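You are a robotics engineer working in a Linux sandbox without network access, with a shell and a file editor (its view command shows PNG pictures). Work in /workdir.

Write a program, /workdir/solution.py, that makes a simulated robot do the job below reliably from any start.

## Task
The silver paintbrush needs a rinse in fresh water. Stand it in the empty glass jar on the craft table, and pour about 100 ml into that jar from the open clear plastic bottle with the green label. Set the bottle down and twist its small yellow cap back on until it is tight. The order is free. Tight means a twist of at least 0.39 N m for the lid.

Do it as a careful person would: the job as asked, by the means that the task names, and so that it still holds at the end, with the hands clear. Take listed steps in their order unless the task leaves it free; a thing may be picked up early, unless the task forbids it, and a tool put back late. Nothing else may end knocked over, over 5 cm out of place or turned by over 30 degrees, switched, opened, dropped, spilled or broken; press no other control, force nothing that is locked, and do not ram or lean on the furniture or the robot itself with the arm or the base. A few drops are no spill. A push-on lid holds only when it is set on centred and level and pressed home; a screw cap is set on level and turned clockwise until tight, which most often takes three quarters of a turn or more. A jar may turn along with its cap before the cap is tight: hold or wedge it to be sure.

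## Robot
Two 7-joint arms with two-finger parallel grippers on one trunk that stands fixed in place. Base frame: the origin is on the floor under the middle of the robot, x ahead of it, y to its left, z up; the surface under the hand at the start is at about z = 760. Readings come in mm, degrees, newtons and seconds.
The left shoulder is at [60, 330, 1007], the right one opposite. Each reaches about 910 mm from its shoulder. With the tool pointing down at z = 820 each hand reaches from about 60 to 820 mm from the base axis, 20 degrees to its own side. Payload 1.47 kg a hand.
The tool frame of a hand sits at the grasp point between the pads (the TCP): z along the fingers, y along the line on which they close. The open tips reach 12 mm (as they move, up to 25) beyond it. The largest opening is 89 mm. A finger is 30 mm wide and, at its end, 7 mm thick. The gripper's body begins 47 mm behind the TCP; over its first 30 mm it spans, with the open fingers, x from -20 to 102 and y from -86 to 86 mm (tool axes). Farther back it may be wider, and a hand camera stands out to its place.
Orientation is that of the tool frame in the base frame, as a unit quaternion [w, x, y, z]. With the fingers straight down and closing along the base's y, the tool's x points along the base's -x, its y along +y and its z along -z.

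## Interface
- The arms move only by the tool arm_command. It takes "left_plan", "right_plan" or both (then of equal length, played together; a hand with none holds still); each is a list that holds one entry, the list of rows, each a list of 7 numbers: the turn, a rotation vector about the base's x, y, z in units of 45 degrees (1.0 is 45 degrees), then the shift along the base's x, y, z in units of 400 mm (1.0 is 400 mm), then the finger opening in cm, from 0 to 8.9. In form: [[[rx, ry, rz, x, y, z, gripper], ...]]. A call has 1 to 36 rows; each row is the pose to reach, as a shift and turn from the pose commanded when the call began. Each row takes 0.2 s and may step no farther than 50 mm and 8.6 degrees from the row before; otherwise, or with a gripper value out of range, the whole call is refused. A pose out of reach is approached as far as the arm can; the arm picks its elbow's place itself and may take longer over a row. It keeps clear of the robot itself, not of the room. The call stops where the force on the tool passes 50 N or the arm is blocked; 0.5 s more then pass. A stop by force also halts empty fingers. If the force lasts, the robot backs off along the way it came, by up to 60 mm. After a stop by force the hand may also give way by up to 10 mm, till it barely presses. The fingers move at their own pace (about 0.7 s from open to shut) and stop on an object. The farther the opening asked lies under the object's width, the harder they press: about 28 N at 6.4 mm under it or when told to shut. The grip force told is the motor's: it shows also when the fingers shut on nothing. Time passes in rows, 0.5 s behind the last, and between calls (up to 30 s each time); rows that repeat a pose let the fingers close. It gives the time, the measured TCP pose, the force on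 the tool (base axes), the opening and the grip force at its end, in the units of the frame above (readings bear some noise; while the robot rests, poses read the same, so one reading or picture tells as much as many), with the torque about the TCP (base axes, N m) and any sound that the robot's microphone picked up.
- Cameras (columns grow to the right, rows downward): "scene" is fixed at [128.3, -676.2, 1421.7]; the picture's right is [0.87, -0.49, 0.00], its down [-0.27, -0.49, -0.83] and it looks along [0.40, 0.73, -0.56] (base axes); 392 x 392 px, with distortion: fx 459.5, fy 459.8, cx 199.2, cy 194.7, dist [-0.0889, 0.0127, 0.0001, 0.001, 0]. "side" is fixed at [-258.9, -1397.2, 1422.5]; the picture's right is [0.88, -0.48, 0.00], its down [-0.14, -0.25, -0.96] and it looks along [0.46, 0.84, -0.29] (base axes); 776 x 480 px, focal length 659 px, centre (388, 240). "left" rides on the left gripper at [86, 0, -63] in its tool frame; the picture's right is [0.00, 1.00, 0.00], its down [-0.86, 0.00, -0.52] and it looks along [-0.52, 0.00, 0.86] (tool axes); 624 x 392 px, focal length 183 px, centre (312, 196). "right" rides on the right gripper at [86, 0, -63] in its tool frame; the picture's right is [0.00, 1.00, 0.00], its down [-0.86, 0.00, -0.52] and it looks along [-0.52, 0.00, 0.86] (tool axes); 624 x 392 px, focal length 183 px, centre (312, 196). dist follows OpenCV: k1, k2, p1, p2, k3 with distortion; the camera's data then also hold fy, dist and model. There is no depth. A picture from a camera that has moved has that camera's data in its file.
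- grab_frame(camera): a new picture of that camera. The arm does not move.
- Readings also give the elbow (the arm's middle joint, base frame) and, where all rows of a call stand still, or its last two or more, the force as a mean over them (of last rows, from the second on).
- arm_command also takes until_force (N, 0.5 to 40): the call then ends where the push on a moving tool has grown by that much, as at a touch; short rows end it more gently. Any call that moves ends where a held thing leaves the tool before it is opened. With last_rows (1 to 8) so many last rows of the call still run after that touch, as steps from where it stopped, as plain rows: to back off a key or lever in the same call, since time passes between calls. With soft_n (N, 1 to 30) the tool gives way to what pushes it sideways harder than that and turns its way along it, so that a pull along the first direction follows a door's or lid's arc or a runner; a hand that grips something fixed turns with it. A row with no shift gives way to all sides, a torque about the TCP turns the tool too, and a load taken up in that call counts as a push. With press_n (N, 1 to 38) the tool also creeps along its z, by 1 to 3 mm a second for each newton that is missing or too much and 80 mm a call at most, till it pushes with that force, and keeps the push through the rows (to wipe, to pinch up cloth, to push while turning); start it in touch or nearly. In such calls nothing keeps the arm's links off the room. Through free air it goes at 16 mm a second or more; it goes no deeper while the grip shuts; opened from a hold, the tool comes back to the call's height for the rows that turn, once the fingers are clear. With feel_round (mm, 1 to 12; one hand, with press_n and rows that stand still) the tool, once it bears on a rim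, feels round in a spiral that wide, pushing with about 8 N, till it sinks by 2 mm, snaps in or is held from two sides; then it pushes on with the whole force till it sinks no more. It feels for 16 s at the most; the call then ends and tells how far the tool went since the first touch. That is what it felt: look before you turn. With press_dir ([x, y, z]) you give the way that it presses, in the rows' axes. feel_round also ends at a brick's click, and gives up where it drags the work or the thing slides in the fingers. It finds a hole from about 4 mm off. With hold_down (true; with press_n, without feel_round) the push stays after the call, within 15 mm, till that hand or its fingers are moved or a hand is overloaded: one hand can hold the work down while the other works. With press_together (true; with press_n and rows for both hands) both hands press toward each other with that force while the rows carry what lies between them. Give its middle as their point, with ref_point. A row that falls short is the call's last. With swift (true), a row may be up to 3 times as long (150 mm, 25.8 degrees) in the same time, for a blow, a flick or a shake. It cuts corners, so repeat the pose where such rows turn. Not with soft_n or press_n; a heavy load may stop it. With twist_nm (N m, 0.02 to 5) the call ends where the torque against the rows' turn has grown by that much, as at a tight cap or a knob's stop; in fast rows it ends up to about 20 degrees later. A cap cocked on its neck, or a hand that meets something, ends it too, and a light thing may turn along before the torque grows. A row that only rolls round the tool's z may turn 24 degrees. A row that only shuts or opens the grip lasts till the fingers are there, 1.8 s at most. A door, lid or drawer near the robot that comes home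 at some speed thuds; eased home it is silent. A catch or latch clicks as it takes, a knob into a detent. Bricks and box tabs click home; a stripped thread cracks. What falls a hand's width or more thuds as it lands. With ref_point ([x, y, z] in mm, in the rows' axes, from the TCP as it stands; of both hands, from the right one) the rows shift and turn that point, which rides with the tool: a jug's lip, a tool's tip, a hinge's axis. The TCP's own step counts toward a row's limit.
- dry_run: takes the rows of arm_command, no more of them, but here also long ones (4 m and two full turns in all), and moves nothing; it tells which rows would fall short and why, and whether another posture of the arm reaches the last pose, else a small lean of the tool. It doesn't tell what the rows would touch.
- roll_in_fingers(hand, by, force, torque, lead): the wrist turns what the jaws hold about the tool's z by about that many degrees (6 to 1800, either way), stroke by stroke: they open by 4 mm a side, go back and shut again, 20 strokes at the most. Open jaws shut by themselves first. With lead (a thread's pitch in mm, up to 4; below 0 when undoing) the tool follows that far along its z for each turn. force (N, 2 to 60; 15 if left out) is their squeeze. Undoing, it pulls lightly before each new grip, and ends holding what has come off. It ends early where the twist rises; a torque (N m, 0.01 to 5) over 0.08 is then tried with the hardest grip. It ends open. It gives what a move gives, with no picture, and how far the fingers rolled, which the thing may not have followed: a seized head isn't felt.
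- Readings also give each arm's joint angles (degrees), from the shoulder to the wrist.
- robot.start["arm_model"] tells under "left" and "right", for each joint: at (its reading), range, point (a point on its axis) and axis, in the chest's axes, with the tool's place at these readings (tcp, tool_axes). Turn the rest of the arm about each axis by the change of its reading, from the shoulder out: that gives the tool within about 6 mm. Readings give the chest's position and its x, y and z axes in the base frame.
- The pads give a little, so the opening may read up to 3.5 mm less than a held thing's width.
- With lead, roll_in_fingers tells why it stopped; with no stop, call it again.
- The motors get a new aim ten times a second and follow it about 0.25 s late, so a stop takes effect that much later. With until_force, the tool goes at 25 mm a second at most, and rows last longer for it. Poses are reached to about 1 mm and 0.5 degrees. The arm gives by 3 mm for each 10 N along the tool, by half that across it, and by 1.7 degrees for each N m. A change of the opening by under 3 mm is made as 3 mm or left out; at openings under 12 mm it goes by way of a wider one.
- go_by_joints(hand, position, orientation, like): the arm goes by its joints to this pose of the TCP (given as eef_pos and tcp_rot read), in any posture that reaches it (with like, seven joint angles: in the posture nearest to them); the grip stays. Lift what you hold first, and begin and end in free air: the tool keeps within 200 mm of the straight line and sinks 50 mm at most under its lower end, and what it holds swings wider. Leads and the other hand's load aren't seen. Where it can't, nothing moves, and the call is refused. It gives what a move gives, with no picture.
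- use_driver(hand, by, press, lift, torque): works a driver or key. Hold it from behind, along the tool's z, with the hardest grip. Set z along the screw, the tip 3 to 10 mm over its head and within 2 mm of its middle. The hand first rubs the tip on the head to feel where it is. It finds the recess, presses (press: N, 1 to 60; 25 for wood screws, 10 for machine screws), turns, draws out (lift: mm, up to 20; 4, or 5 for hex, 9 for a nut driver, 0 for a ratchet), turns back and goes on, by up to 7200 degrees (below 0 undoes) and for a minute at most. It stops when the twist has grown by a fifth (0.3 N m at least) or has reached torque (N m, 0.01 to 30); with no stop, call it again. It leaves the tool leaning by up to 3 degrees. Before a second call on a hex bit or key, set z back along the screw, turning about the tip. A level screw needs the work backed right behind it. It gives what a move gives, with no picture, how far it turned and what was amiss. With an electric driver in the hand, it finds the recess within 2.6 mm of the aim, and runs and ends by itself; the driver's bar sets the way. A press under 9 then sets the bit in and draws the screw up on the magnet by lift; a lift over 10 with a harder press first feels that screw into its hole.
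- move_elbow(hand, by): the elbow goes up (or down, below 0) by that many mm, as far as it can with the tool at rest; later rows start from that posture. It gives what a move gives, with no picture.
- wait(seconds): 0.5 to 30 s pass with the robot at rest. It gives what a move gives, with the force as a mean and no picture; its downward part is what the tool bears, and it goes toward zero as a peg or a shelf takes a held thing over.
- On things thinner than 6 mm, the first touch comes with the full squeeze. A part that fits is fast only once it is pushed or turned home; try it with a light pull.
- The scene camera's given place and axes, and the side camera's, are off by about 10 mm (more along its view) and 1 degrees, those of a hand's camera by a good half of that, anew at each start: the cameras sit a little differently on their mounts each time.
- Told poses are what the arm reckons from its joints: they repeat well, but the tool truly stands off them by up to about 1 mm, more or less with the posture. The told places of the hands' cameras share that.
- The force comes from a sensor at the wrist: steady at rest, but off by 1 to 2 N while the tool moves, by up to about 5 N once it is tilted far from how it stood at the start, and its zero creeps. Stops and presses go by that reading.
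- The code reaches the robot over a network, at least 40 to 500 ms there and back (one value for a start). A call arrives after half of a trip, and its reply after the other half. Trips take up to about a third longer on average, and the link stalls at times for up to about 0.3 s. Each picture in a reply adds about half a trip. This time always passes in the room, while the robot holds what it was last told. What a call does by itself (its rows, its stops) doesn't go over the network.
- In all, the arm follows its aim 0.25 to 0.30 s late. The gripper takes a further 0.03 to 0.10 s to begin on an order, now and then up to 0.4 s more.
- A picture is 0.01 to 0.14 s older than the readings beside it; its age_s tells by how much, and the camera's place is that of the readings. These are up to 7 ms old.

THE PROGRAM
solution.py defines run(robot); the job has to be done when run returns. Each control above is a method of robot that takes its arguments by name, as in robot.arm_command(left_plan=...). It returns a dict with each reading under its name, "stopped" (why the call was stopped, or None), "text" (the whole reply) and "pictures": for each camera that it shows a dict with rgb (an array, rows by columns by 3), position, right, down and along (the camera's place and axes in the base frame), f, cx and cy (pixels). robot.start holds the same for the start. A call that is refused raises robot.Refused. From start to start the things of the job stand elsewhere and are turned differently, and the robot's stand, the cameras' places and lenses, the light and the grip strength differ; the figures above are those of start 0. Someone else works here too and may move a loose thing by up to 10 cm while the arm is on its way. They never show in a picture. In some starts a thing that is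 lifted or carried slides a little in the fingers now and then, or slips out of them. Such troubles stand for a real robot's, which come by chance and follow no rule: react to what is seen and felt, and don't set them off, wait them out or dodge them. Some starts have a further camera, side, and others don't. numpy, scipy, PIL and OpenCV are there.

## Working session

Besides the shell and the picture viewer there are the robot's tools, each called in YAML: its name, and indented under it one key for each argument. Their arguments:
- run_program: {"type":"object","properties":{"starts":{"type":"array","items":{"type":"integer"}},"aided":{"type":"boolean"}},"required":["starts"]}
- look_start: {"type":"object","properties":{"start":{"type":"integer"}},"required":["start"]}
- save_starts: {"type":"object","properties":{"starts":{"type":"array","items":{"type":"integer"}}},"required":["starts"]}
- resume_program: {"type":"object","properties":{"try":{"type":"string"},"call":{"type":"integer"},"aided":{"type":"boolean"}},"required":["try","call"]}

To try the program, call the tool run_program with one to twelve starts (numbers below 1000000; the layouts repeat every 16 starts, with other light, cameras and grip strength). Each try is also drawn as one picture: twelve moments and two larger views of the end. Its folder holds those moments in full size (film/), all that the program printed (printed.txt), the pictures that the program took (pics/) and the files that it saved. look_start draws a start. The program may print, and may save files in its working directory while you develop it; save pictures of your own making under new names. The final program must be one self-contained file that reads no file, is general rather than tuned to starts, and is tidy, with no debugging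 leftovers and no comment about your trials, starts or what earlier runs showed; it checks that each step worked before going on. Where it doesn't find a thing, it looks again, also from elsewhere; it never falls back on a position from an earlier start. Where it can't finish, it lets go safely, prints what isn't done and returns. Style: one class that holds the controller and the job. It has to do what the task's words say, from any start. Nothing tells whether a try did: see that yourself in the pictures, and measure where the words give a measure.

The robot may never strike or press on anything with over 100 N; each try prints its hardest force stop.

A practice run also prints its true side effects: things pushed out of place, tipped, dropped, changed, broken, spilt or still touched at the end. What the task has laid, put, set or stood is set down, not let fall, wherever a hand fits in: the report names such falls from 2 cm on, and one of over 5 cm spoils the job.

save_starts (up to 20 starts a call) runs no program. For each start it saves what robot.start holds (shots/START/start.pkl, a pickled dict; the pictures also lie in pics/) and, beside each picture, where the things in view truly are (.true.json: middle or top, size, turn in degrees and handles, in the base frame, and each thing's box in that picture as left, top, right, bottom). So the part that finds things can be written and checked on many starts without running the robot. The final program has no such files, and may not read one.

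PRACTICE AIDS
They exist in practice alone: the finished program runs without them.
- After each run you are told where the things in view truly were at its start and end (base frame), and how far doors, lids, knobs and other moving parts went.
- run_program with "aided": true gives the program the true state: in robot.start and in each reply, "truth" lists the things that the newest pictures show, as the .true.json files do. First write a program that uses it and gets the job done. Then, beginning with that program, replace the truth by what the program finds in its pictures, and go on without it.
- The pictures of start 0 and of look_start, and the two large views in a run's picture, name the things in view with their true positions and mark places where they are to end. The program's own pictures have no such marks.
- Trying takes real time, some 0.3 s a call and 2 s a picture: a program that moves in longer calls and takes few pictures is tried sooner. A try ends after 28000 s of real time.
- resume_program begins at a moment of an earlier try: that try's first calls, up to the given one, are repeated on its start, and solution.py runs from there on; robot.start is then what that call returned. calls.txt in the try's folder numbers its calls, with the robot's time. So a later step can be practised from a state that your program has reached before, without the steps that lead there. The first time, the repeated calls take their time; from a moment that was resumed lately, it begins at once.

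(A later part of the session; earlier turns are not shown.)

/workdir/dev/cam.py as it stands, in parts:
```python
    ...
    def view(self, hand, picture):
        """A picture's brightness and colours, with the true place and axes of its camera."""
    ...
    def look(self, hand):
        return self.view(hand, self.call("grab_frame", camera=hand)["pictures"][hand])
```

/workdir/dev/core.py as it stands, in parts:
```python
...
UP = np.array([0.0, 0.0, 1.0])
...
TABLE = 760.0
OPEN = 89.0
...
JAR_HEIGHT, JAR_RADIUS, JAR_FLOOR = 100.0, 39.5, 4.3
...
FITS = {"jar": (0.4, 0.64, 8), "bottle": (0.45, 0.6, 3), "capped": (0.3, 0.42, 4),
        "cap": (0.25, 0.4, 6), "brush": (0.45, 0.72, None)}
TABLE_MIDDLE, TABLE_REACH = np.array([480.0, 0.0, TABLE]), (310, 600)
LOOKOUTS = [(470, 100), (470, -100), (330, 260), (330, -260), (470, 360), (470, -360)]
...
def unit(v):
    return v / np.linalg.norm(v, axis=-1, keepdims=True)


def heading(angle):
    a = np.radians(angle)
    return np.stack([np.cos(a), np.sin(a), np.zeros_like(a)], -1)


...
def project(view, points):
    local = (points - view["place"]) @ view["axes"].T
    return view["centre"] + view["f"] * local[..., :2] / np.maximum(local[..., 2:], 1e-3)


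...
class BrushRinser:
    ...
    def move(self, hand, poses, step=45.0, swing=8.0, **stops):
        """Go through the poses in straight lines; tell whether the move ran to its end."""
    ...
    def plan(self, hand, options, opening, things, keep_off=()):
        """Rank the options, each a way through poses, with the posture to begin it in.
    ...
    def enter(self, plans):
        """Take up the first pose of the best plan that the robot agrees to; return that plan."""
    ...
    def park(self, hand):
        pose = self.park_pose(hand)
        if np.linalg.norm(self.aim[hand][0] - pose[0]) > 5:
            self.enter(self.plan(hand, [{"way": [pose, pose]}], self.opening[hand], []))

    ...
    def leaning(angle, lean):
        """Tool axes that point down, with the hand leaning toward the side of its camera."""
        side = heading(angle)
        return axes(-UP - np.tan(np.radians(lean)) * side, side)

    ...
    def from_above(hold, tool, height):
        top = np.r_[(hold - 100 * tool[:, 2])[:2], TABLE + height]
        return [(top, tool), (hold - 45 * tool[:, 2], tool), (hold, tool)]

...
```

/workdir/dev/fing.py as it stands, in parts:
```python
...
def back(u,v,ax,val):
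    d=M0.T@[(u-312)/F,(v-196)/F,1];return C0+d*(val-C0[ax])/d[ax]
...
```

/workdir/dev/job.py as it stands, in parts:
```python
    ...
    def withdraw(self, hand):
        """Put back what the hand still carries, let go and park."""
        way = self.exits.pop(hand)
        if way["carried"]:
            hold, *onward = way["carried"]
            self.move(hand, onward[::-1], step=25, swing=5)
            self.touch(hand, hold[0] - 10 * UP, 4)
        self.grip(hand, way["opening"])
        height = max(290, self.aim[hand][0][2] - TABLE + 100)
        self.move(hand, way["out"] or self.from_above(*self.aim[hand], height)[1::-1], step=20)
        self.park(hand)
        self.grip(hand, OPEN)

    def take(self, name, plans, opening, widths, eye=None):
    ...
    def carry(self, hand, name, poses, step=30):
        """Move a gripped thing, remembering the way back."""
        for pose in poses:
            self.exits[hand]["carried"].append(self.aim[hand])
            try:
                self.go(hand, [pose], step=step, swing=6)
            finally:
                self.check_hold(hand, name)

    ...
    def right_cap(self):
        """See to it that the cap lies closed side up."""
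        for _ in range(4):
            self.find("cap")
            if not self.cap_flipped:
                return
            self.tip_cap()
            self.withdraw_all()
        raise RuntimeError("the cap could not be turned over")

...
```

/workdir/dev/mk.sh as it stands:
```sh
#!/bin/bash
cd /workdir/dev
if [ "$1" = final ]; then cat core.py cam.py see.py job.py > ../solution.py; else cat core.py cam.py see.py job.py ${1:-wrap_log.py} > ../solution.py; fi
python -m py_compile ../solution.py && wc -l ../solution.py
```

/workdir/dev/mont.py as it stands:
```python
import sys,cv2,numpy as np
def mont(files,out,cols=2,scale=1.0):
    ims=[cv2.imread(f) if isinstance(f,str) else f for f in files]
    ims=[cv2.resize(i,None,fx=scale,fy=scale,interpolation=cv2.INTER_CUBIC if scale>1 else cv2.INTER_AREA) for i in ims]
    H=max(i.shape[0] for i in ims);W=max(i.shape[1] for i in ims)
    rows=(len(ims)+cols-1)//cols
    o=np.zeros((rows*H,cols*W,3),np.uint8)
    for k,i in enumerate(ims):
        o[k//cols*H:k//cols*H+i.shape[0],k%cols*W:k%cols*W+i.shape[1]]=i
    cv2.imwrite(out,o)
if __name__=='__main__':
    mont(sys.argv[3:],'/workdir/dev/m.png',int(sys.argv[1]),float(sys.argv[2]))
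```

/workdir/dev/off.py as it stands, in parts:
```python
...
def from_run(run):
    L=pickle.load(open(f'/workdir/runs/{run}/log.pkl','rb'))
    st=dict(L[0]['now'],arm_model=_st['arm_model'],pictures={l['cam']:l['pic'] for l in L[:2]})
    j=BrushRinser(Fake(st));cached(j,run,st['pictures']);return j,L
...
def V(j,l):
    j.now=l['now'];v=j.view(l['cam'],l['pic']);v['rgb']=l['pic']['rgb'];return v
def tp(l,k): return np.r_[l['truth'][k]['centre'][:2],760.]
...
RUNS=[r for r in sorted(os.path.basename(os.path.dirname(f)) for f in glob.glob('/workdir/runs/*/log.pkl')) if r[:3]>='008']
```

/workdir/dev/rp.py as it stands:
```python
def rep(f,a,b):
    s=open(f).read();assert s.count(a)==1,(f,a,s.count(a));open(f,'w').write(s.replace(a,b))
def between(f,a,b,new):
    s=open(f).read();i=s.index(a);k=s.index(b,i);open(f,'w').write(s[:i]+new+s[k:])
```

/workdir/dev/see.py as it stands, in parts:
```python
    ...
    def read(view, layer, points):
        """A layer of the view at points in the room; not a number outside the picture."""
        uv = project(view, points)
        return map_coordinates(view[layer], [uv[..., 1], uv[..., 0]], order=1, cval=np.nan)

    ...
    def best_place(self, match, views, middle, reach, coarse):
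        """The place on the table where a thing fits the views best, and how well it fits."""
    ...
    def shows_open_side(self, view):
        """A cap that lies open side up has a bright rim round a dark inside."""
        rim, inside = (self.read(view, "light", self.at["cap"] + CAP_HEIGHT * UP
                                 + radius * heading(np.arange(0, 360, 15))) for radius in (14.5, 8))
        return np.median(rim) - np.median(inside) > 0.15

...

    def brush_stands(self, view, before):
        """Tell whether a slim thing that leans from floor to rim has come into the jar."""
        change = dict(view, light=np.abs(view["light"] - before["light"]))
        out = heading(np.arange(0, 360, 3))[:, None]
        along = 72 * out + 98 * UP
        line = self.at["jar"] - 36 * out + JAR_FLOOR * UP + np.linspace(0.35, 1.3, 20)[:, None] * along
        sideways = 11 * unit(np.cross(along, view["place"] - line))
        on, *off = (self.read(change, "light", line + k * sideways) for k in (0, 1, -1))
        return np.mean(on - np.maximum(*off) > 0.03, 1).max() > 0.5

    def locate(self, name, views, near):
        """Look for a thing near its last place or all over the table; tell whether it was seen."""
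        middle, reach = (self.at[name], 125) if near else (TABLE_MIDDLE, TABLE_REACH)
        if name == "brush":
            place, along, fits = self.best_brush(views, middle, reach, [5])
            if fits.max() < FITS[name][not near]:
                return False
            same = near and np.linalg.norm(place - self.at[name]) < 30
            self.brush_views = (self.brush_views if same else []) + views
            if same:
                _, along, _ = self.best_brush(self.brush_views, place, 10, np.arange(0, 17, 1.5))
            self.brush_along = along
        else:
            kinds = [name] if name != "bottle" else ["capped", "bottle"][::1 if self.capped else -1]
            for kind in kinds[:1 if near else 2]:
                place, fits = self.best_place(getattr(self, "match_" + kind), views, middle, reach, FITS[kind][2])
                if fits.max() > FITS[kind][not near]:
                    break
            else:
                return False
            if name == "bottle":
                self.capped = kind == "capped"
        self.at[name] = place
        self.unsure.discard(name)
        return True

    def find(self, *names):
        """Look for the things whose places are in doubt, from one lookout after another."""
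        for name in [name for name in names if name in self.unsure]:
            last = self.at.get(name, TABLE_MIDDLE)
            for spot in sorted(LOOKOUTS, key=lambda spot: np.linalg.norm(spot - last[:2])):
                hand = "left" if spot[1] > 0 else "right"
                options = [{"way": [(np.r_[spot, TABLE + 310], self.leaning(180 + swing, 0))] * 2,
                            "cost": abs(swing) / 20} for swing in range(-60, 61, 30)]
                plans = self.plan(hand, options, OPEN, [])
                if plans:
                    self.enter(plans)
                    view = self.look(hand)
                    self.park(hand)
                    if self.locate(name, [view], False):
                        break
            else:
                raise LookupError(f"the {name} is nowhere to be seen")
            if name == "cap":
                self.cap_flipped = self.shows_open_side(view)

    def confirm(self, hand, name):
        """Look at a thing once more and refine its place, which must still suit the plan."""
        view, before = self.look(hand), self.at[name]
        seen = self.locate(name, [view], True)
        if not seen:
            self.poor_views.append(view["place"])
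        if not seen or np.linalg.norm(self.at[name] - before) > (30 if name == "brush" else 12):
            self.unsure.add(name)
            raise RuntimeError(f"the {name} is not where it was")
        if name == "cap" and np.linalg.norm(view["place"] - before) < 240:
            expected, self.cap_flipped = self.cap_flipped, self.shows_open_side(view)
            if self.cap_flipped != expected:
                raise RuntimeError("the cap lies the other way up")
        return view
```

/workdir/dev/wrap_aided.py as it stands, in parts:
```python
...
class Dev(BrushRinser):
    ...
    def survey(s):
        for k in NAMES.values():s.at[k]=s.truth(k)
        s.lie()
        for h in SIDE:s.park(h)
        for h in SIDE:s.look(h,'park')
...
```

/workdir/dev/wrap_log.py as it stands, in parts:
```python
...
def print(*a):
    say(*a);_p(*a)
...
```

```bash
cd /workdir/runs; for r in 017_start30 017_start33; do echo == $r; awk '/STEP close_bottle/{f=1} f' $r/out.txt | grep -v '^[0-9]* arm.* F .* $' | head -60 | cut -c1-200; done
```

```text
== 017_start30
== STEP close_bottle 172.5
113 go_ l 179.9 [373.4, 112.4, 1049.6] F [-0.7, 0.1, 0.1] w 88.8  ['hardest press of base, trunk or arm so far: 36 N']
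   LOOK 40 left confirm<take
     fit cap [351.4  71.8] [45.] err [1.4 1.8]
116 arm l 181.6 [373.3, 112.4, 1049.6] F [-0.7, -0.1, 0.0] w 49.9  ['hardest press of base, trunk or arm so far: 36 N']
117 arm l 191.0 [365.7, 96.7, 830.8] F [-0.6, -0.1, -0.3] w 49.9  ['hardest press of base, trunk or arm so far: 36 N']
   LOOK 41 left confirm<take
     fit cap [349.6  69.6] [30.] err [-0.4 -0.4]
     open side False
119 arm l 193.8 [355.1, 78.1, 790.1] F [-0.6, 0.1, 0.0] w 49.9  ['hardest press of base, trunk or arm so far: 36 N']
120 arm l 195.1 [355.1, 78.3, 790.2] F [-0.7, 0.0, 0.1] w 31.2  ['hardest press of base, trunk or arm so far: 36 N']
121 arm l 196.0 [355.5, 78.8, 810.3] F [-0.7, 0.0, 0.1] w 31.2  ['hardest press of base, trunk or arm so far: 36 N']
      T cap [350.0, 70.0, 787.0] yaw -90.0 tilt 0
122 arm l 197.8 [358.4, 86.2, 1042.3] F [-0.7, 0.1, -0.6] w 31.2  ['hardest press of base, trunk or arm so far: 36 N']
      T cap [353.0, 78.0, 1019.0] yaw -90.0 tilt 0
123 arm l 198.8 [331.2, 12.8, 1043.0] F [-0.2, 0.4, -0.1] w 31.2  ['hardest press of base, trunk or arm so far: 36 N']
      T cap [326.0, 5.0, 1020.0] yaw -90.0 tilt 0
124 go_ r 200.9 [408.2, -138.7, 1091.8] F [-0.7, -2.0, 1.2] w 88.8  ['hardest press of base, trunk or arm so far: 36 N']
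   LOOK 42 left confirm<take
     fit bottle [317.8  17.2] [120.] err [-0.2 -0.8]
! close_bottle 126 200.9 the bottle is not where it was ['take', 'confirm']
127 arm r 202.1 [408.2, -138.6, 1091.9] F [-0.5, -1.9, 0.9] w 88.8  ['hardest press of base, trunk or arm so far: 36 N']
128 arm r 202.9 [408.2, -138.6, 1091.9] F [-0.4, -1.9, 0.9] w 88.8  ['hardest press of base, trunk or arm so far: 36 N']
129 go_ r 204.8 [309.4, -420.5, 1150.1] F [-0.3, -0.3, 0.2] w 88.8  ['hardest press of base, trunk or arm so far: 36 N']
131 arm r 205.7 [309.6, -420.4, 1150.1] F [-0.2, 0.0, 0.2] w 88.8  ['hardest press of base, trunk or arm so far: 36 N']
132 arm l 209.1 [354.9, 78.2, 810.3] F [-0.8, 0.0, 0.3] w 31.2  ['hardest press of base, trunk or arm so far: 36 N']
      T cap [350.0, 70.0, 785.0] yaw -92.0 tilt 1
133 arm l 211.1 [355.6, 78.5, 791.8] F [-0.8, 0.5, 0.9] w 31.2 stopped in row 7 (left hand): the force on the tool changed by as much as was asked; the c ['hardest press of base, trunk or arm so far: 
      T cap [351.0, 70.0, 767.0] yaw -92.0 tilt 0
134 arm l 212.2 [355.4, 78.5, 791.8] F [-0.8, 0.2, 1.0] w 31.2 stopped in row 2 (left hand): the force on the tool changed by as much as was asked; the c ['hardest press of base, trunk or arm so far: 
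135 arm l 213.2 [355.4, 78.5, 791.7] F [-0.6, -0.1, 0.2] w 50.4  ['hardest press of base, trunk or arm so far: 36 N']
136 arm l 216.6 [373.2, 112.5, 1049.7] F [-0.7, 0.2, 0.0] w 50.4  ['hardest press of base, trunk or arm so far: 36 N']
137 go_ l 218.8 [309.6, 420.4, 1150.6] F [-1.0, 0.2, 0.2] w 50.4  ['hardest press of base, trunk or arm so far: 36 N']
139 arm l 220.1 [309.9, 420.1, 1150.5] F [-0.7, 0.2, 0.2] w 88.8  ['hardest press of base, trunk or arm so far: 36 N']
== STEP close_bottle 220.1
140 go_ l 226.7 [470.1, 99.9, 1069.8] F [-0.2, -0.3, 0.1] w 88.8  ['hardest press of base, trunk or arm so far: 36 N']
   LOOK 43 left find<close_bottle
143 go_ l 229.0 [309.8, 420.1, 1150.3] F [-0.6, 0.2, 0.3] w 88.8  ['hardest press of base, trunk or arm so far: 36 N']
     fit bottle [437.  158.6] [25.] err [119.  140.6]
     fit capped [439.2 253.2] [33.] err [121.2 235.2]
145 go_ r 232.3 [470.0, -99.6, 1069.7] F [-0.3, 0.3, 0.0] w 88.8  ['hardest press of base, trunk or arm so far: 36 N']
   LOOK 44 right find<close_bottle
148 go_ r 234.7 [309.6, -420.7, 1149.7] F [-0.8, -0.5, 0.0] w 88.8  ['hardest press of base, trunk or arm so far: 36 N']
     fit bottle [722.2 -59. ] [56.] err [404.2 -77. ]
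     fit capped [455.2 139.9] [42.] err [137.2 121.9]
150 go_ l 239.5 [455.5, 140.7, 1100.7] F [-0.2, -0.1, 0.2] w 88.8  ['hardest press of base, trunk or arm so far: 36 N']
152 go_ r 242.8 [537.7, -2.8, 1091.8] F [-0.6, -1.7, 0.7] w 88.8  ['hardest press of base, trunk or arm so far: 36 N']
   LOOK 45 left confirm<take
     fit capped [454.1 248.1] [27.] err [136.1 230.1]
! close_bottle 154 242.8 the bottle is not where it was ['take', 'confirm']
155 arm r 243.9 [537.3, -2.9, 1092.0] F [-0.5, -1.7, 0.8] w 88.8  ['hardest press of base, trunk or arm so far: 36 N']
156 arm r 244.8 [537.3, -2.8, 1091.9] F [-0.7, -1.7, 0.9] w 88.8  ['hardest press of base, trunk or arm so far: 36 N']
157 go_ r 247.8 [309.8, -420.3, 1149.8] F [-0.4, -0.1, 0.0] w 88.8  ['hardest press of base, trunk or arm so far: 36 N']
159 arm r 248.7 [309.8, -420.2, 1150.2] F [-0.5, 0.0, -0.1] w 88.8  ['hardest press of base, trunk or arm so far: 36 N']
160 arm l 250.3 [455.1, 139.4, 1099.4] F [-0.1, -0.1, 0.5] w 88.8  ['hardest press of base, trunk or arm so far: 36 N']
161 arm l 251.1 [455.2, 139.5, 1099.5] F [-0.3, -0.1, 0.4] w 88.8  ['hardest press of base, trunk or arm so far: 36 N']
162 go_ l 253.3 [309.4, 420.2, 1150.0] F [-0.6, 0.4, 0.3] w 88.8  ['hardest press of base, trunk or arm so far: 36 N']
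164 arm l 254.2 [309.6, 420.1, 1150.4] F [-0.8, 0.1, 0.1] w 88.8  ['hardest press of base, trunk or arm so far: 36 N']
== STEP close_bottle 254.2
165 go_ l 257.0 [470.2, 100.4, 1069.7] F [-0.3, -0.2, 0.1] w 88.8  ['hardest press of base, trunk or arm so far: 36 N']
== 017_start33
== STEP close_bottle 204.0
103 go_ r 210.4 [398.3, 119.1, 1049.8] F [0.3, -0.2, -0.1] w 88.8  
   LOOK 35 right confirm<take
     fit cap [399.  120.2] [56.] err [-1.   0.2]
   LOOK 36 right confirm<take
     fit cap [399.6 119.6] [50.] err [-0.4 -0.4]
     open side False
      T cap [400.0, 120.0, 786.0] yaw -90.0 tilt 0
      T cap [399.0, 120.0, 1020.0] yaw -90.0 tilt 0
      T cap [497.0, -53.0, 1019.0] yaw -90.0 tilt 0
114 go_ l 237.3 [540.5, 105.6, 1092.2] F [0.1, 0.2, -0.2] w 88.8  
   LOOK 37 right confirm<take
     fit bottle [492.8 -39.2] [82.] err [-1.2  0.8]
! close_bottle 116 237.3 the bottle is not where it was ['take', 'confirm']
119 go_ l 243.8 [310.2, 420.1, 1150.2] F [-0.2, -0.1, 0.6] w 88.8  
122 arm r 249.5 [399.0, 119.6, 864.5] F [0.6, 0.2, 0.1] w 0.0 stopped in row 16 (right hand): the held thing left the tool; the commanded pose is now th ['heard: thud']
      T cap [408.0, 121.0, 766.0] yaw -80.0 tilt 0
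127 go_ r 263.6 [309.8, -420.8, 1150.0] F [0.5, 0.2, -0.3] w 50.1  
== STEP close_bottle 265.5
130 go_ r 267.9 [470.2, -99.5, 1069.6] F [0.5, 0.1, -0.1] w 88.8  
   LOOK 38 right find<close_bottle
133 go_ r 271.3 [309.8, -420.6, 1150.2] F [0.4, 0.0, 0.0] w 88.8  
     fit bottle [492.6 -39.6] [86.] err [-1.4  0.4]
135 go_ r 277.8 [399.8, 119.7, 1049.6] F [0.5, 0.1, -0.1] w 88.8  
   LOOK 39 right confirm<take
     fit cap [407.4 121.4] [54.] err [-0.6  0.4]
   LOOK 40 right confirm<take
     fit cap [407.6 120.4] [50.] err [-0.4 -0.6]
     open side False
      T cap [407.0, 121.0, 786.0] yaw -81.0 tilt 0
      T cap [399.0, 119.0, 1021.0] yaw -81.0 tilt 0
      T cap [492.0, -39.0, 1021.0] yaw -81.0 tilt 0
146 go_ l 303.7 [535.7, 119.3, 1092.1] F [-0.1, 0.4, 0.2] w 88.8  
   LOOK 41 right confirm<take
     fit bottle [493.2 -39.2] [109.] err [-0.8  0.8]
   LOOK 42 right confirm<take
     fit bottle [493.2 -39.2] [108.] err [-0.8  0.8]
   LOOK 43 right confirm<seat_cap
     fit bottle [492.8 -40. ] [74.] err [-1.2  0. ]
      T cap [493.0, -39.0, 989.0] yaw -81.0 tilt 0
      T cap [489.0, -37.0, 989.0] yaw -81.0 tilt 0
      T cap [489.0, -37.0, 979.0] yaw -81.0 tilt 0
      T cap [488.0, -38.0, 989.0] yaw -81.0 tilt 0
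      T cap [492.0, -40.0, 989.0] yaw -81.0 tilt 0
      T cap [493.0, -40.0, 973.0] yaw -81.0 tilt 0
163 go_ r 342.5 [493.0, -40.2, 1099.8] F [0.5, -0.1, -0.2] w 50.4  
   LOOK 44 right confirm<tighten
     fit capped [493.  -40.2] [67.] err [ 0.  -0.2]
   LOOK 45 right confirm<tighten
     fit capped [492.8 -40.4] [66.] err [-0.2 -0.4]
170 rol r 378.8 [492.6, -40.5, 989.9] F [0.7, -0.1, -0.4] w 47.6 the twist at the wrist rose to the torque asked for ['fingers rolled: 246.0', 'strokes: 4']
      T cap [493.0, -40.0, 970.0] yaw 18.0 tilt 0
173 go_ r 387.2 [310.1, -420.4, 1150.5] F [0.7, 0.0, -0.4] w 50.4  
178 go_ l 398.1 [310.3, 420.2, 1150.4] F [0.0, 0.3, 0.4] w 88.8  
== STEP stand_brush 399.6
181 go_ l 402.1 [470.3, 99.2, 1070.1] F [-0.1, 0.0, 0.2] w 88.8  
   LOOK 46 left find<stand_brush
184 go_ l 405.6 [309.3, 420.0, 1149.9] F [0.0, -0.1, 0.4] w 88.8  
     fit brush [680.  -89.8 762. ] [ 3.8 99.5  8.7] [92.2]
186 go_ r 413.9 [504.0, -108.7, 1069.8] F [0.8, 0.1, -0.2] w 88.8  
```

```bash
cd /workdir/runs; for r in 017_start26 017_start34; do echo == $r; awk '/STEP stand_brush/{f=1} f' $r/out.txt | head -50 | cut -c1-170; done; cat ../dev/sv.py
```

```text
== 017_start26
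== STEP stand_brush 305.5
157 go_ l 307.8 [470.1, 99.5, 1069.3] F [0.0, 0.5, 0.3] w 88.7  
   LOOK 46 left find<stand_brush
160 go_ l 310.4 [310.0, 420.8, 1149.7] F [0.4, 0.1, -0.2] w 88.7  
     fit brush [630.6 -43.4 762. ] [ 2.1 99.6  8.7] [94.2]
162 go_ r 321.6 [462.1, -74.5, 1069.9] F [0.5, -0.2, 0.1] w 88.7  
   LOOK 47 right confirm<take
     fit brush [627.  -37.9 762. ] [ 4.7 99.5  8.7] [84.6]
     fit brush [630.4 -44.5 762. ] [ 0.5 99.5 10.5] [92.2 74.7]
165 arm r 324.4 [461.6, -74.0, 1069.9] F [0.5, 0.0, 0.3] w 29.6  
166 arm r 334.8 [627.3, 16.9, 917.1] F [0.5, 0.1, 0.0] w 29.6  
167 arm r 337.9 [626.8, 16.9, 856.8] F [0.4, 0.1, 0.4] w 29.6  
   LOOK 48 right confirm<take
     fit brush [627.3 -60.5 762. ] [ 0.2 99.6  8.7] [90.7]
     fit brush [628.8 -44.9 762. ] [-1.  98.8 15.6] [76.6 72.7 72.6]
169 arm r 344.1 [626.6, -6.6, 786.8] F [0.5, 0.0, 0.2] w 29.6  
170 arm r 345.4 [626.6, -6.5, 786.8] F [0.4, 0.3, 0.3] w 8.7  
      T brush [626.0, 48.0, 778.0] yaw 91.0 tilt 8
171 arm r 346.8 [626.7, 16.8, 856.8] F [0.4, 0.1, 0.2] w 8.7  
      T brush [627.0, 72.0, 847.0] yaw 90.0 tilt 8
172 arm r 348.7 [627.5, 17.3, 915.5] F [0.3, 0.1, 0.2] w 8.7  
      T brush [628.0, 72.0, 906.0] yaw 90.0 tilt 8
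173 arm r 351.6 [462.0, -73.1, 1069.7] F [0.3, 0.0, -0.2] w 8.7  
      T brush [463.0, -18.0, 1060.0] yaw 89.0 tilt 8
174 arm r 356.5 [342.4, -323.3, 1156.8] F [1.5, 0.3, 0.3] w 8.7  
      T brush [344.0, -323.0, 1101.0] yaw 20.0 tilt 71
175 go_ l 360.4 [388.6, -84.5, 1050.1] F [-0.9, 1.0, 0.8] w 88.7  
   LOOK 49 left confirm<watch_jar
     fit jar [ 364.5 -314.3] [76.] err [-2.5 -0.3]
178 arm l 367.4 [388.2, -84.1, 903.7] F [-0.9, 0.5, 0.5] w 88.7  
   LOOK 50 left confirm<watch_jar
     fit jar [ 365.8 -316.1] [63.] err [-1.2 -2.1]
180 arm r 369.6 [339.2, -326.2, 1031.2] F [1.8, 0.1, 0.3] w 8.7  
      T brush [341.0, -326.0, 976.0] yaw 19.0 tilt 71
   LOOK 51 left confirm<stand_brush
     fit jar [ 365.5 -316. ] [65.] err [-1.5 -2. ]
182 arm r 370.8 [339.2, -326.0, 1031.5] F [1.5, 0.2, 0.5] w 8.7  
183 arm r 377.9 [336.0, -326.8, 915.2] F [1.0, 0.4, 0.4] w 8.7 stopped in row 32 (right hand): the force on the tool changed by as much as was asked; the 
      T brush [345.0, -323.0, 860.0] yaw 21.0 tilt 62
   LOOK 52 left confirm<stand_brush
     fit jar [ 365.9 -316.7] [61.] err [-1.1 -2.7]
185 arm r 379.4 [336.1, -326.8, 915.2] F [1.2, 0.3, 0.5] w 30.0  
      T brush [346.0, -324.0, 852.0] yaw 21.0 tilt 55
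186 arm r 382.5 [385.1, -309.2, 1106.2] F [1.3, 0.3, 0.3] w 30.0  
187 go_ r 385.8 [310.3, -420.0, 1150.3] F [0.1, 0.4, 0.2] w 30.0  
189 arm r 387.2 [310.4, -420.0, 1150.2] F [0.0, 0.2, 0.0] w 88.7  
   LOOK 53 left confirm<stand_brush
     fit jar [ 365.6 -315.5] [63.] err [-1.4 -1.5]
! stand_brush 190 387.2 the brush is not seen in the jar []
191 arm l 388.4 [388.2, -84.0, 903.8] F [-0.6, 0.5, 0.8] w 88.7  
== 017_start34
== STEP stand_brush 284.8
150 go_ l 287.0 [469.9, 99.8, 1069.8] F [-0.7, 0.5, 0.0] w 88.3  
   LOOK 42 left find<stand_brush
153 go_ l 289.5 [310.0, 420.2, 1149.7] F [-0.8, 0.2, 0.1] w 89.0  
     fit brush [ 628.8 -104.5  762. ] [ 3.1 99.6  8.7] [87.3]
155 go_ r 302.4 [454.7, -119.7, 1070.2] F [0.2, -0.2, 0.0] w 89.0  
   LOOK 43 right confirm<take
     fit brush [ 626.8 -105.7  762. ] [ 3.7 99.6  8.7] [93.6]
     fit brush [ 628.7 -104.8  762. ] [ 2.1 99.4 10.5] [87.9 89. ]
158 arm r 305.4 [454.4, -120.1, 1070.4] F [0.1, 0.0, -0.1] w 29.4  
159 arm r 315.7 [628.1, -50.8, 916.8] F [0.3, 0.0, 0.1] w 29.4  
160 arm r 318.8 [627.8, -51.0, 857.0] F [0.1, -0.1, -0.1] w 29.4  
   LOOK 44 right confirm<take
     fit brush [ 626.3 -111.3  762. ] [ 0.7 99.6  8.7] [95.1]
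     fit brush [ 628.  -109.5  762. ] [-0.5 98.8 15.6] [70.8 90.2 92.4]
162 arm r 325.1 [626.0, -56.4, 787.4] F [0.3, -0.1, 0.0] w 29.4  
163 arm r 326.6 [625.8, -56.5, 787.3] F [0.4, -0.2, -0.1] w 8.3  
164 arm r 328.0 [627.7, -51.0, 857.0] F [0.2, 0.0, -0.2] w 8.3  
      T brush [629.0, 4.0, 847.0] yaw 89.0 tilt 11
165 arm r 329.2 [627.8, -50.5, 916.7] F [0.3, 0.2, 0.3] w 8.3  
      T brush [629.0, 4.0, 907.0] yaw 89.0 tilt 11
166 arm r 331.3 [453.3, -120.2, 1069.5] F [0.1, -0.1, -0.4] w 8.3  
      T brush [455.0, -65.0, 1060.0] yaw 88.0 tilt 11
167 arm r 335.2 [342.6, -47.9, 1156.0] F [0.2, 0.2, -0.8] w 8.3  
      T brush [342.0, -47.0, 1100.0] yaw 139.0 tilt 71
168 go_ l 339.6 [453.3, 46.1, 1049.2] F [-0.7, 0.7, -0.3] w 88.3  
   LOOK 45 left confirm<watch_jar
     fit jar [320.8 -28.9] [93.] err [-1.2 -0.9]
171 arm l 348.3 [453.6, 46.0, 860.8] F [-0.7, 0.2, 0.3] w 88.3  
   LOOK 46 left confirm<watch_jar
     fit jar [320.5 -28.1] [74.] err [-1.5 -0.1]
173 arm r 350.4 [341.9, -46.0, 1031.2] F [0.1, -0.1, -0.6] w 8.3  
      T brush [341.0, -45.0, 976.0] yaw 139.0 tilt 71
   LOOK 47 left confirm<stand_brush
     fit jar [320.5 -28. ] [77.] err [-1.5 -0. ]
175 arm r 351.6 [342.1, -46.1, 1031.7] F [0.0, -0.2, -0.5] w 8.3  
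176 arm r 358.7 [345.0, -48.2, 914.3] F [-0.1, -0.2, -0.5] w 8.3 stopped in row 33 (right hand): the force on the tool changed by as much as was asked; the 
      T brush [337.0, -42.0, 860.0] yaw 140.0 tilt 62
   LOOK 48 left confirm<stand_brush
     fit jar [320.2 -27.1] [74.] err [-0.8  0.9]
178 arm r 360.0 [345.1, -48.2, 914.3] F [0.1, -0.1, -0.3] w 30.1  
      T brush [338.0, -45.0, 852.0] yaw 139.0 tilt 54
179 arm r 363.1 [304.7, -15.4, 1105.7] F [0.2, -0.2, -0.2] w 30.1  
180 go_ r 366.0 [310.1, -419.6, 1150.0] F [0.3, -0.1, -0.1] w 30.1  
182 arm r 367.4 [310.2, -420.6, 1149.9] F [0.5, -0.1, 0.1] w 88.3  
   LOOK 49 left confirm<stand_brush
     fit jar [320.3 -27.5] [70.] err [-0.7  0.5]
! stand_brush 183 367.4 the brush is not seen in the jar []
184 arm l 368.6 [453.6, 46.1, 860.9] F [-0.7, 0.5, 0.1] w 88.3  
185 arm l 371.2 [453.2, 46.6, 1050.4] F [-0.7, 0.3, 0.2] w 89.0  
from off import *
import sys
# sv.py cols scale run:idx[:name:layer] ...
ims=[];sc=float(sys.argv[2])
for a in sys.argv[3:]:
    run,i,*r=a.split(':');j,L=from_run(run);l=L[int(i)];v=V(j,l)
    if r:
        n=r[0];c=tp(l,n);R,H={'cap':(16,13),'jar':(42,100),'bottle':(32,213),'neck':(16,222)}[n] if n!='neck' else (16,222)
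        lo=0
        if n=='cap':lo=l['truth']['cap']['centre'][2]-766.5
        if len(r)>2:R,lo,H=16,197,22
        P=j.outline(v,c[None],R,lo,lo+H)[0]
        ims.append(crop(v,P,int(260*sc),[P],1.8))
        if len(r)>1:
            g={'gold':v['gold'],'yellow':v['yellow']*.7+.2,'green':v['green']*2.5+.4,'light':(v['light']-3.5)/2}[r[1]]
            ims.append(crop(v,P,int(260*sc),[],1.8,cv2.cvtColor(np.clip(g*255,0,255).astype(np.uint8),8)))
    else:
        im=cv2.resize(np.ascontiguousarray(v['rgb'][...,::-1]),None,fx=sc,fy=sc,interpolation=cv2.INTER_AREA);cv2.putText(im,f"{a} {l['tag']}",(4,14),0,0.5,(0,0,255),1);ims.append(im)
mont(ims,'m.png',int(sys.argv[1]),1)
```

```bash
cd /workdir/dev; python sv.py 2 1 017_start26:50 017_start26:53 017_start34:46 017_start34:49
```

```text
(no output)
```

View /workdir/dev/m.png

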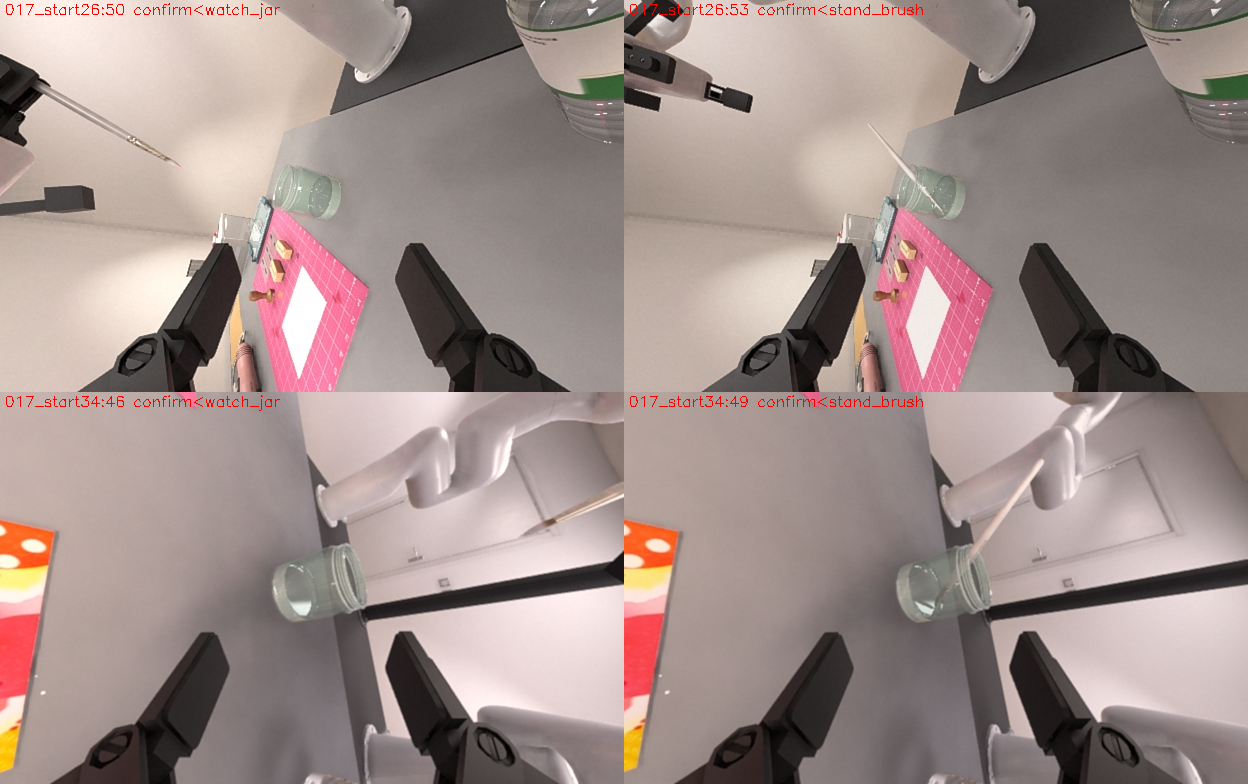

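```bash
cd /workdir/dev; cat > bs.py <<'E'
from off import *
import sys
def score(j,view,before,mode):
    out = heading(np.arange(0, 360, 3))[:, None]
    if mode==0:
        change = dict(view, light=np.abs(view["light"] - before["light"]))
        along = 72 * out + 98 * UP
        line = j.at["jar"] - 36 * out + JAR_FLOOR * UP + np.linspace(0.35, 1.3, 20)[:, None] * along
        sideways = 11 * unit(np.cross(along, view["place"] - line))
        on, *off = (j.read(change, "light", line + k * sideways) for k in (0, 1, -1))
        return np.mean(on - np.maximum(*off) > 0.03, 1).max()
    best=0
    def ridge(v,line,sideways):
        on, *off = (j.read(v, "white", line + k * sideways) for k in (0, 1, -1))
        return np.nan_to_num(np.tanh(np.maximum(on-np.maximum(*off),np.minimum(*off)-on)/.06))
    for foot in (-38,-34,-30):
      for rim in (28,32,36):
        along = unit((rim-foot) * out + (JAR_HEIGHT-JAR_FLOOR) * UP)
        line = j.at["jar"] + foot * out + JAR_FLOOR * UP + np.linspace(50, 190, 29)[:, None] * along
        sideways = 9 * unit(np.cross(along, view["place"] - line))
        if mode==1: s=(ridge(view,line,sideways)-np.maximum(ridge(before,line,sideways),0)).mean(1).max()
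        if mode==2:
            ch=dict(view,white=view['white']-before['white']);s=ridge(ch,line,sideways).mean(1).max()
        if mode==3: s=ridge(view,line,sideways).mean(1).max()
        best=max(best,s)
    return best
for run in RUNS:
    if run[:3]<'012':continue
    j,L=from_run(run)
    k=[i for i,l in enumerate(L) if l['tag']=='confirm<stand_brush']
    if not k: continue
    a=[i for i in k if L[i]['truth']['brush']['centre'][2]<856 and L[i]['truth']['brush']['tilt']>40]
    if not a: continue
    a=a[0];b=[i for i in range(a) if L[i]['tag']=='confirm<watch_jar'][-1]
    j.at['jar']=L[a]['at']['jar'];va,vb=V(j,L[a]),V(j,L[b])
    # a view without the brush from the same place: add noise
    lb=dict(L[b],pic=dict(L[b]['pic'],rgb=np.clip(L[b]['pic']['rgb']*1.05+np.random.normal(0,3,va['rgb'].shape),0,255)));vn=V(j,lb)
    print(run,np.array([score(j,va,vb,m) for m in range(4)]),'neg',np.array([score(j,vn,vb,m) for m in range(4)]),np.linalg.norm(va['place']-j.at['jar']).round())
E
python bs.py
```

```text
015_start5 [0.95 0.85 0.99 0.99] neg [0.05 0.   0.15 0.25] 472.0
016_start0 [0.95 0.86 0.98 0.95] neg [0.   0.03 0.11 0.37] 282.0
016_start18 [0.75 0.17 0.83 0.53] neg [0.1  0.03 0.31 0.54] 274.0
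016_start19 [1.   0.89 1.   0.99] neg [0.05 0.   0.16 0.34] 466.0
016_start20 [0.7  0.84 0.95 0.93] neg [0.   0.02 0.14 0.19] 471.0
016_start23 [0.5  0.45 0.86 0.75] neg [0.1  0.   0.15 0.41] 276.0
016_start24 [0.9  0.83 0.98 0.96] neg [0.   0.02 0.15 0.24] 379.0
016_start9 [0.7  0.57 0.88 0.87] neg [0.05 0.02 0.16 0.62] 277.0
017_start22 [0.55 0.6  0.84 0.74] neg [0.   0.05 0.11 0.31] 358.0
017_start25 [0.9  0.59 0.96 0.83] neg [0.1  0.04 0.19 0.46] 282.0
017_start26 [0.55 0.85 0.94 0.95] neg [0.   0.   0.13 0.3 ] 362.0
017_start27 [0.8  0.82 0.97 0.98] neg [0.05 0.04 0.16 0.29] 284.0
017_start28 [0.95 0.57 0.92 0.72] neg [0.   0.   0.15 0.46] 278.0
017_start29 [0.8  0.79 0.93 0.94] neg [0.05 0.   0.11 0.4 ] 377.0
017_start30 [0.7  0.76 0.99 0.97] neg [0.   0.   0.13 0.33] 467.0
017_start31 [0.8  0.7  0.95 0.84] neg [0.05 0.   0.13 0.33] 221.0
017_start33 [0.8 0.9 1.  1. ] neg [0.   0.   0.11 0.23] 467.0
017_start34 [0.45 0.5  0.9  0.78] neg [0.05 0.   0.18 0.35] 268.0
```

```bash
cd /workdir/runs; for r in 017_start26 017_start34; do echo == $r; awk '/not seen in the jar/{f=1} f' $r/out.txt | grep -E 'LOOK|fit|^!|==' | head -40 | cut -c1-170; done
```

```text
== 017_start26
! stand_brush 190 387.2 the brush is not seen in the jar []
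== STEP stand_brush 394.3
   LOOK 54 right find<stand_brush
     fit brush [ 399.4 -310.7  762. ] [-62.6 -77.5   8.7] [88.9]
   LOOK 55 right confirm<take
     fit brush [ 403.6 -301.6  762. ] [-87.5 -47.7   8.7] [87.2]
     fit brush [ 403.6 -301.6  762. ] [-86.8 -46.2  18.2] [-0.  87.3]
! stand_brush 206 424.2 the right hand met something on its way down ['take', 'descend']
== STEP stand_brush 432.7
   LOOK 56 right find<stand_brush
     fit brush [ 328.2 -428.8  762. ] [49.8 86.3  8.7] [95.2]
! stand_brush 216 436.1 no clear way was found ['take', 'enter']
== STEP stand_brush 436.1
   LOOK 57 right find<stand_brush
     fit brush [ 405.1 -299.9  762. ] [-98.6 -14.4   8.7] [69.1]
   LOOK 58 right find<stand_brush
     fit brush [ 327.9 -429.5  762. ] [49.5 86.4  8.7] [96.]
! stand_brush 226 448.5 no clear way was found ['take', 'enter']
== STEP stand_brush 448.5
   LOOK 59 right find<stand_brush
     fit brush [ 403.8 -300.2  762. ] [-98.4 -15.2   8.7] [67.3]
   LOOK 60 right find<stand_brush
     fit brush [ 328.8 -429.1  762. ] [49.5 86.4  8.7] [94.6]
! stand_brush 236 461.5 no clear way was found ['take', 'enter']
== STEP stand_brush 461.5
   LOOK 61 right find<stand_brush
     fit brush [ 404.6 -300.4  762. ] [-98.5 -14.7   8.7] [65.2]
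   LOOK 62 right find<stand_brush
     fit brush [ 329.  -427.7  762. ] [50.1 86.1  8.7] [93.8]
! stand_brush 246 474.0 no clear way was found ['take', 'enter']
== STEP stand_brush 474.0
   LOOK 63 right find<stand_brush
     fit brush [ 404.9 -300.1  762. ] [-98.6 -14.4   8.7] [67.1]
   LOOK 64 right find<stand_brush
     fit brush [ 329.7 -426.6  762. ] [49.8 86.3  8.7] [95.3]
! stand_brush 256 486.2 no clear way was found ['take', 'enter']
== STEP stand_brush 486.2
   LOOK 65 right find<stand_brush
     fit brush [ 403.4 -299.5  762. ] [-98.1 -17.3   8.7] [69.]
   LOOK 66 right find<stand_brush
== 017_start34
! stand_brush 183 367.4 the brush is not seen in the jar []
== STEP stand_brush 377.3
   LOOK 50 right find<stand_brush
     fit brush [489.7 309.2 762. ] [ 44.8 -89.    8.7] [56.1]
   LOOK 51 left find<stand_brush
     fit brush [ 382.  -268.1  762. ] [-30.8  94.7   8.7] [98.7]
   LOOK 52 right confirm<take
     fit brush [ 451.5 -242.5  762. ] [99.6  0.3  8.7] [29.3]
! stand_brush 201 404.1 the brush is not where it was ['take', 'confirm']
== STEP stand_brush 413.6
   LOOK 53 right find<stand_brush
     fit brush [505.4  72.5 762. ] [-92.4 -37.3   8.7] [97.7]
   LOOK 54 left confirm<take
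     fit brush [606.  105.7 762. ] [-55.7  82.6   8.7] [54.6]
! stand_brush 214 435.9 the brush is not where it was ['take', 'confirm']
== STEP stand_brush 444.2
   LOOK 55 left find<stand_brush
     fit brush [ 383.  -269.9  762. ] [-30.   95.    8.7] [98.5]
   LOOK 56 right confirm<take
     fit brush [ 502.8 -274.9  762. ] [ -4.9 -99.5   8.7] [23.2]
! stand_brush 227 460.5 the brush is not where it was ['take', 'confirm']
== STEP stand_brush 467.4
   LOOK 57 right find<stand_brush
     fit brush [502.   71.3 762. ] [-92.3 -37.5   8.7] [98.1]
   LOOK 58 left confirm<take
     fit brush [609.6 103.3 762. ] [-57.6  81.3   8.7] [56.9]
! stand_brush 240 487.9 the brush is not where it was ['take', 'confirm']
== STEP stand_brush 498.2
   LOOK 59 left find<stand_brush
     fit brush [ 382.7 -269.3  762. ] [-30.5  94.9   8.7] [97.9]
   LOOK 60 right confirm<take
     fit brush [ 452.6 -240.1  762. ] [99.5 -4.   8.7] [27.1]
! stand_brush 253 518.4 the brush is not where it was ['take', 'confirm']
== STEP stand_brush 524.9
   LOOK 61 right find<stand_brush
     fit brush [513.3  74.  762. ] [-92.8 -36.2   8.7] [93.7]
   LOOK 62 left confirm<take
     fit brush [608.  103.9 762. ] [-55.4  82.8   8.7] [56.3]
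! stand_brush 266 551.0 the brush is not where it was ['take', 'confirm']
== STEP stand_brush 561.2
```

```bash
cd /workdir/dev; cat > cpd.py <<'E'
from off import *
A={0:[],1:[]}
for run in RUNS:
    if run[:3]<'015':continue
    j,L=from_run(run)
    for i,l in enumerate(L):
        if not l['tag'].startswith(('find','start')) and 'take' not in l['tag']:continue
        T=l['truth']
        if 'bottle' not in T or T['bottle']['tilt']>0:continue
        t=tp(l,'bottle');v=V(j,l);uv=project(v,t+205*UP)
        if not(10<uv[0]<614 and 10<uv[1]<382) or ((t+205*UP-v['place'])@v['axes'][2])<0:continue
        on=int(960<T['cap']['centre'][2]<976)
        p,f=j.best_place(j.match_capped,[v],t,6,4);p2,f2=j.best_place(j.match_bottle,[v],t,6,3)
        A[on].append((f[0],f2[0],np.linalg.norm(v['place']-t-205*UP),l['tag'].startswith(('find','start'))))
for k in A:
    a=np.array(A[k]);a=a[a[:,3]>0];print(k,len(a));print(np.percentile(a[:,0],[0,5,25,50,75,95,100]),np.percentile(a[:,1],[0,5,25,50,75,95,100]))
E
python cpd.py
```

```text
0 53
[0.   0.   0.02 0.07 0.16 0.32 0.38] [0.06 0.28 0.59 0.78 0.93 1.13 1.22]
1 41
[0.   0.44 0.5  0.67 0.69 0.72 0.76] [-0.48 -0.38 -0.23 -0.11 -0.09  0.35  0.72]
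```

```bash
cd /workdir/dev; cat > e.py <<'E'
from rp import *
between('see.py','    def brush_stands','    def locate','''    def brush_stands(self, view, before):
        """Tell whether a slim thing that leans from floor to rim has come into the jar."""
        change = dict(view, white=view["white"] - before["white"])
        out, fits = heading(np.arange(0, 360, 3))[:, None], []
        for foot, rim in product((-38, -34, -30), (28, 32, 36)):
            along = unit((rim - foot) * out + (JAR_HEIGHT - JAR_FLOOR) * UP)
            line = self.at["jar"] + foot * out + JAR_FLOOR * UP + np.arange(50, 191, 5)[:, None] * along
            sideways = 9 * unit(np.cross(along, view["place"] - line))
            on, *off = (self.read(change, "white", line + k * sideways) for k in (0, 1, -1))
            ridge = np.maximum(on - np.maximum(*off), np.minimum(*off) - on)
            fits.append(np.nan_to_num(np.tanh(ridge / 0.06)).mean(1).max())
        return max(fits) > 0.55

    def cap_sits_on_neck(self, view):
        return self.best_place(self.match_capped, [view], self.at["bottle"], 6, 4)[1][0] > 0.45

''')
between('see.py','''            kinds = [name] if name''','''        self.at[name] = place''','''            kind = "capped" if name == "bottle" and self.capped else name
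            place, fits = self.best_place(getattr(self, "match_" + kind), views, middle, reach, FITS[kind][2])
            if fits.max() < FITS[kind][not near]:
                return False
''')
between('see.py','    def find(self','    def confirm','''    def survey(self, name):
        """Views from one lookout after another, beginning near a thing's last place."""
        last = self.at.get(name, TABLE_MIDDLE)
        for spot in sorted(LOOKOUTS, key=lambda spot: np.linalg.norm(spot - last[:2])):
            hand = "left" if spot[1] > 0 else "right"
            options = [{"way": [(np.r_[spot, TABLE + 310], self.leaning(180 + swing, 0))] * 2,
                        "cost": abs(swing) / 20} for swing in range(-60, 61, 30)]
            plans = self.plan(hand, options, OPEN, [])
            if plans:
                self.enter(plans)
                view = self.look(hand)
                self.park(hand)
                yield view

    def find(self, *names):
        """Look all over the table for the things whose places are in doubt."""
        for name in [name for name in names if name in self.unsure]:
            for view in self.survey(name):
                if name == "cap" and self.cap_sits_on_neck(view):
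                    self.capped = True
                    break
                if self.locate(name, [view], False):
                    if name == "cap":
                        self.cap_flipped = self.shows_open_side(view)
                    break
            else:
                if name == "bottle" and self.capped:
                    self.capped, self.turned = False, 0.0
                    self.unsure.add("cap")
                    raise RuntimeError("the bottle is not seen with its cap on")
                raise LookupError(f"the {name} is nowhere to be seen")

''')
rep('job.py','''        self.move(hand, way["out"] or self.from_above(*self.aim[hand], height)[1::-1], step=20)
''','''        self.move(hand, way["out"] or self.from_above(*self.aim[hand], height)[1::-1], step=20)
        if way["carried"] and not self.locate(way["thing"], [self.look(hand)], True):
            self.unsure.add(way["thing"])
''')
rep('job.py','''        """Move a gripped thing, remembering the way back."""
''','''        """Move a gripped thing, remembering the way back."""
        self.exits[hand]["thing"] = name
''')
rep('job.py','''            if not self.cap_flipped:
                return''','''            if self.capped or not self.cap_flipped:
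                return''')
E
python e.py; ./mk.sh; grep -n "brush_views" see.py
```

```text
1213 ../solution.py
163:            self.brush_views = (self.brush_views if same else []) + views
165:                _, along, _ = self.best_brush(self.brush_views, place, 10, np.arange(0, 17, 1.5))
```

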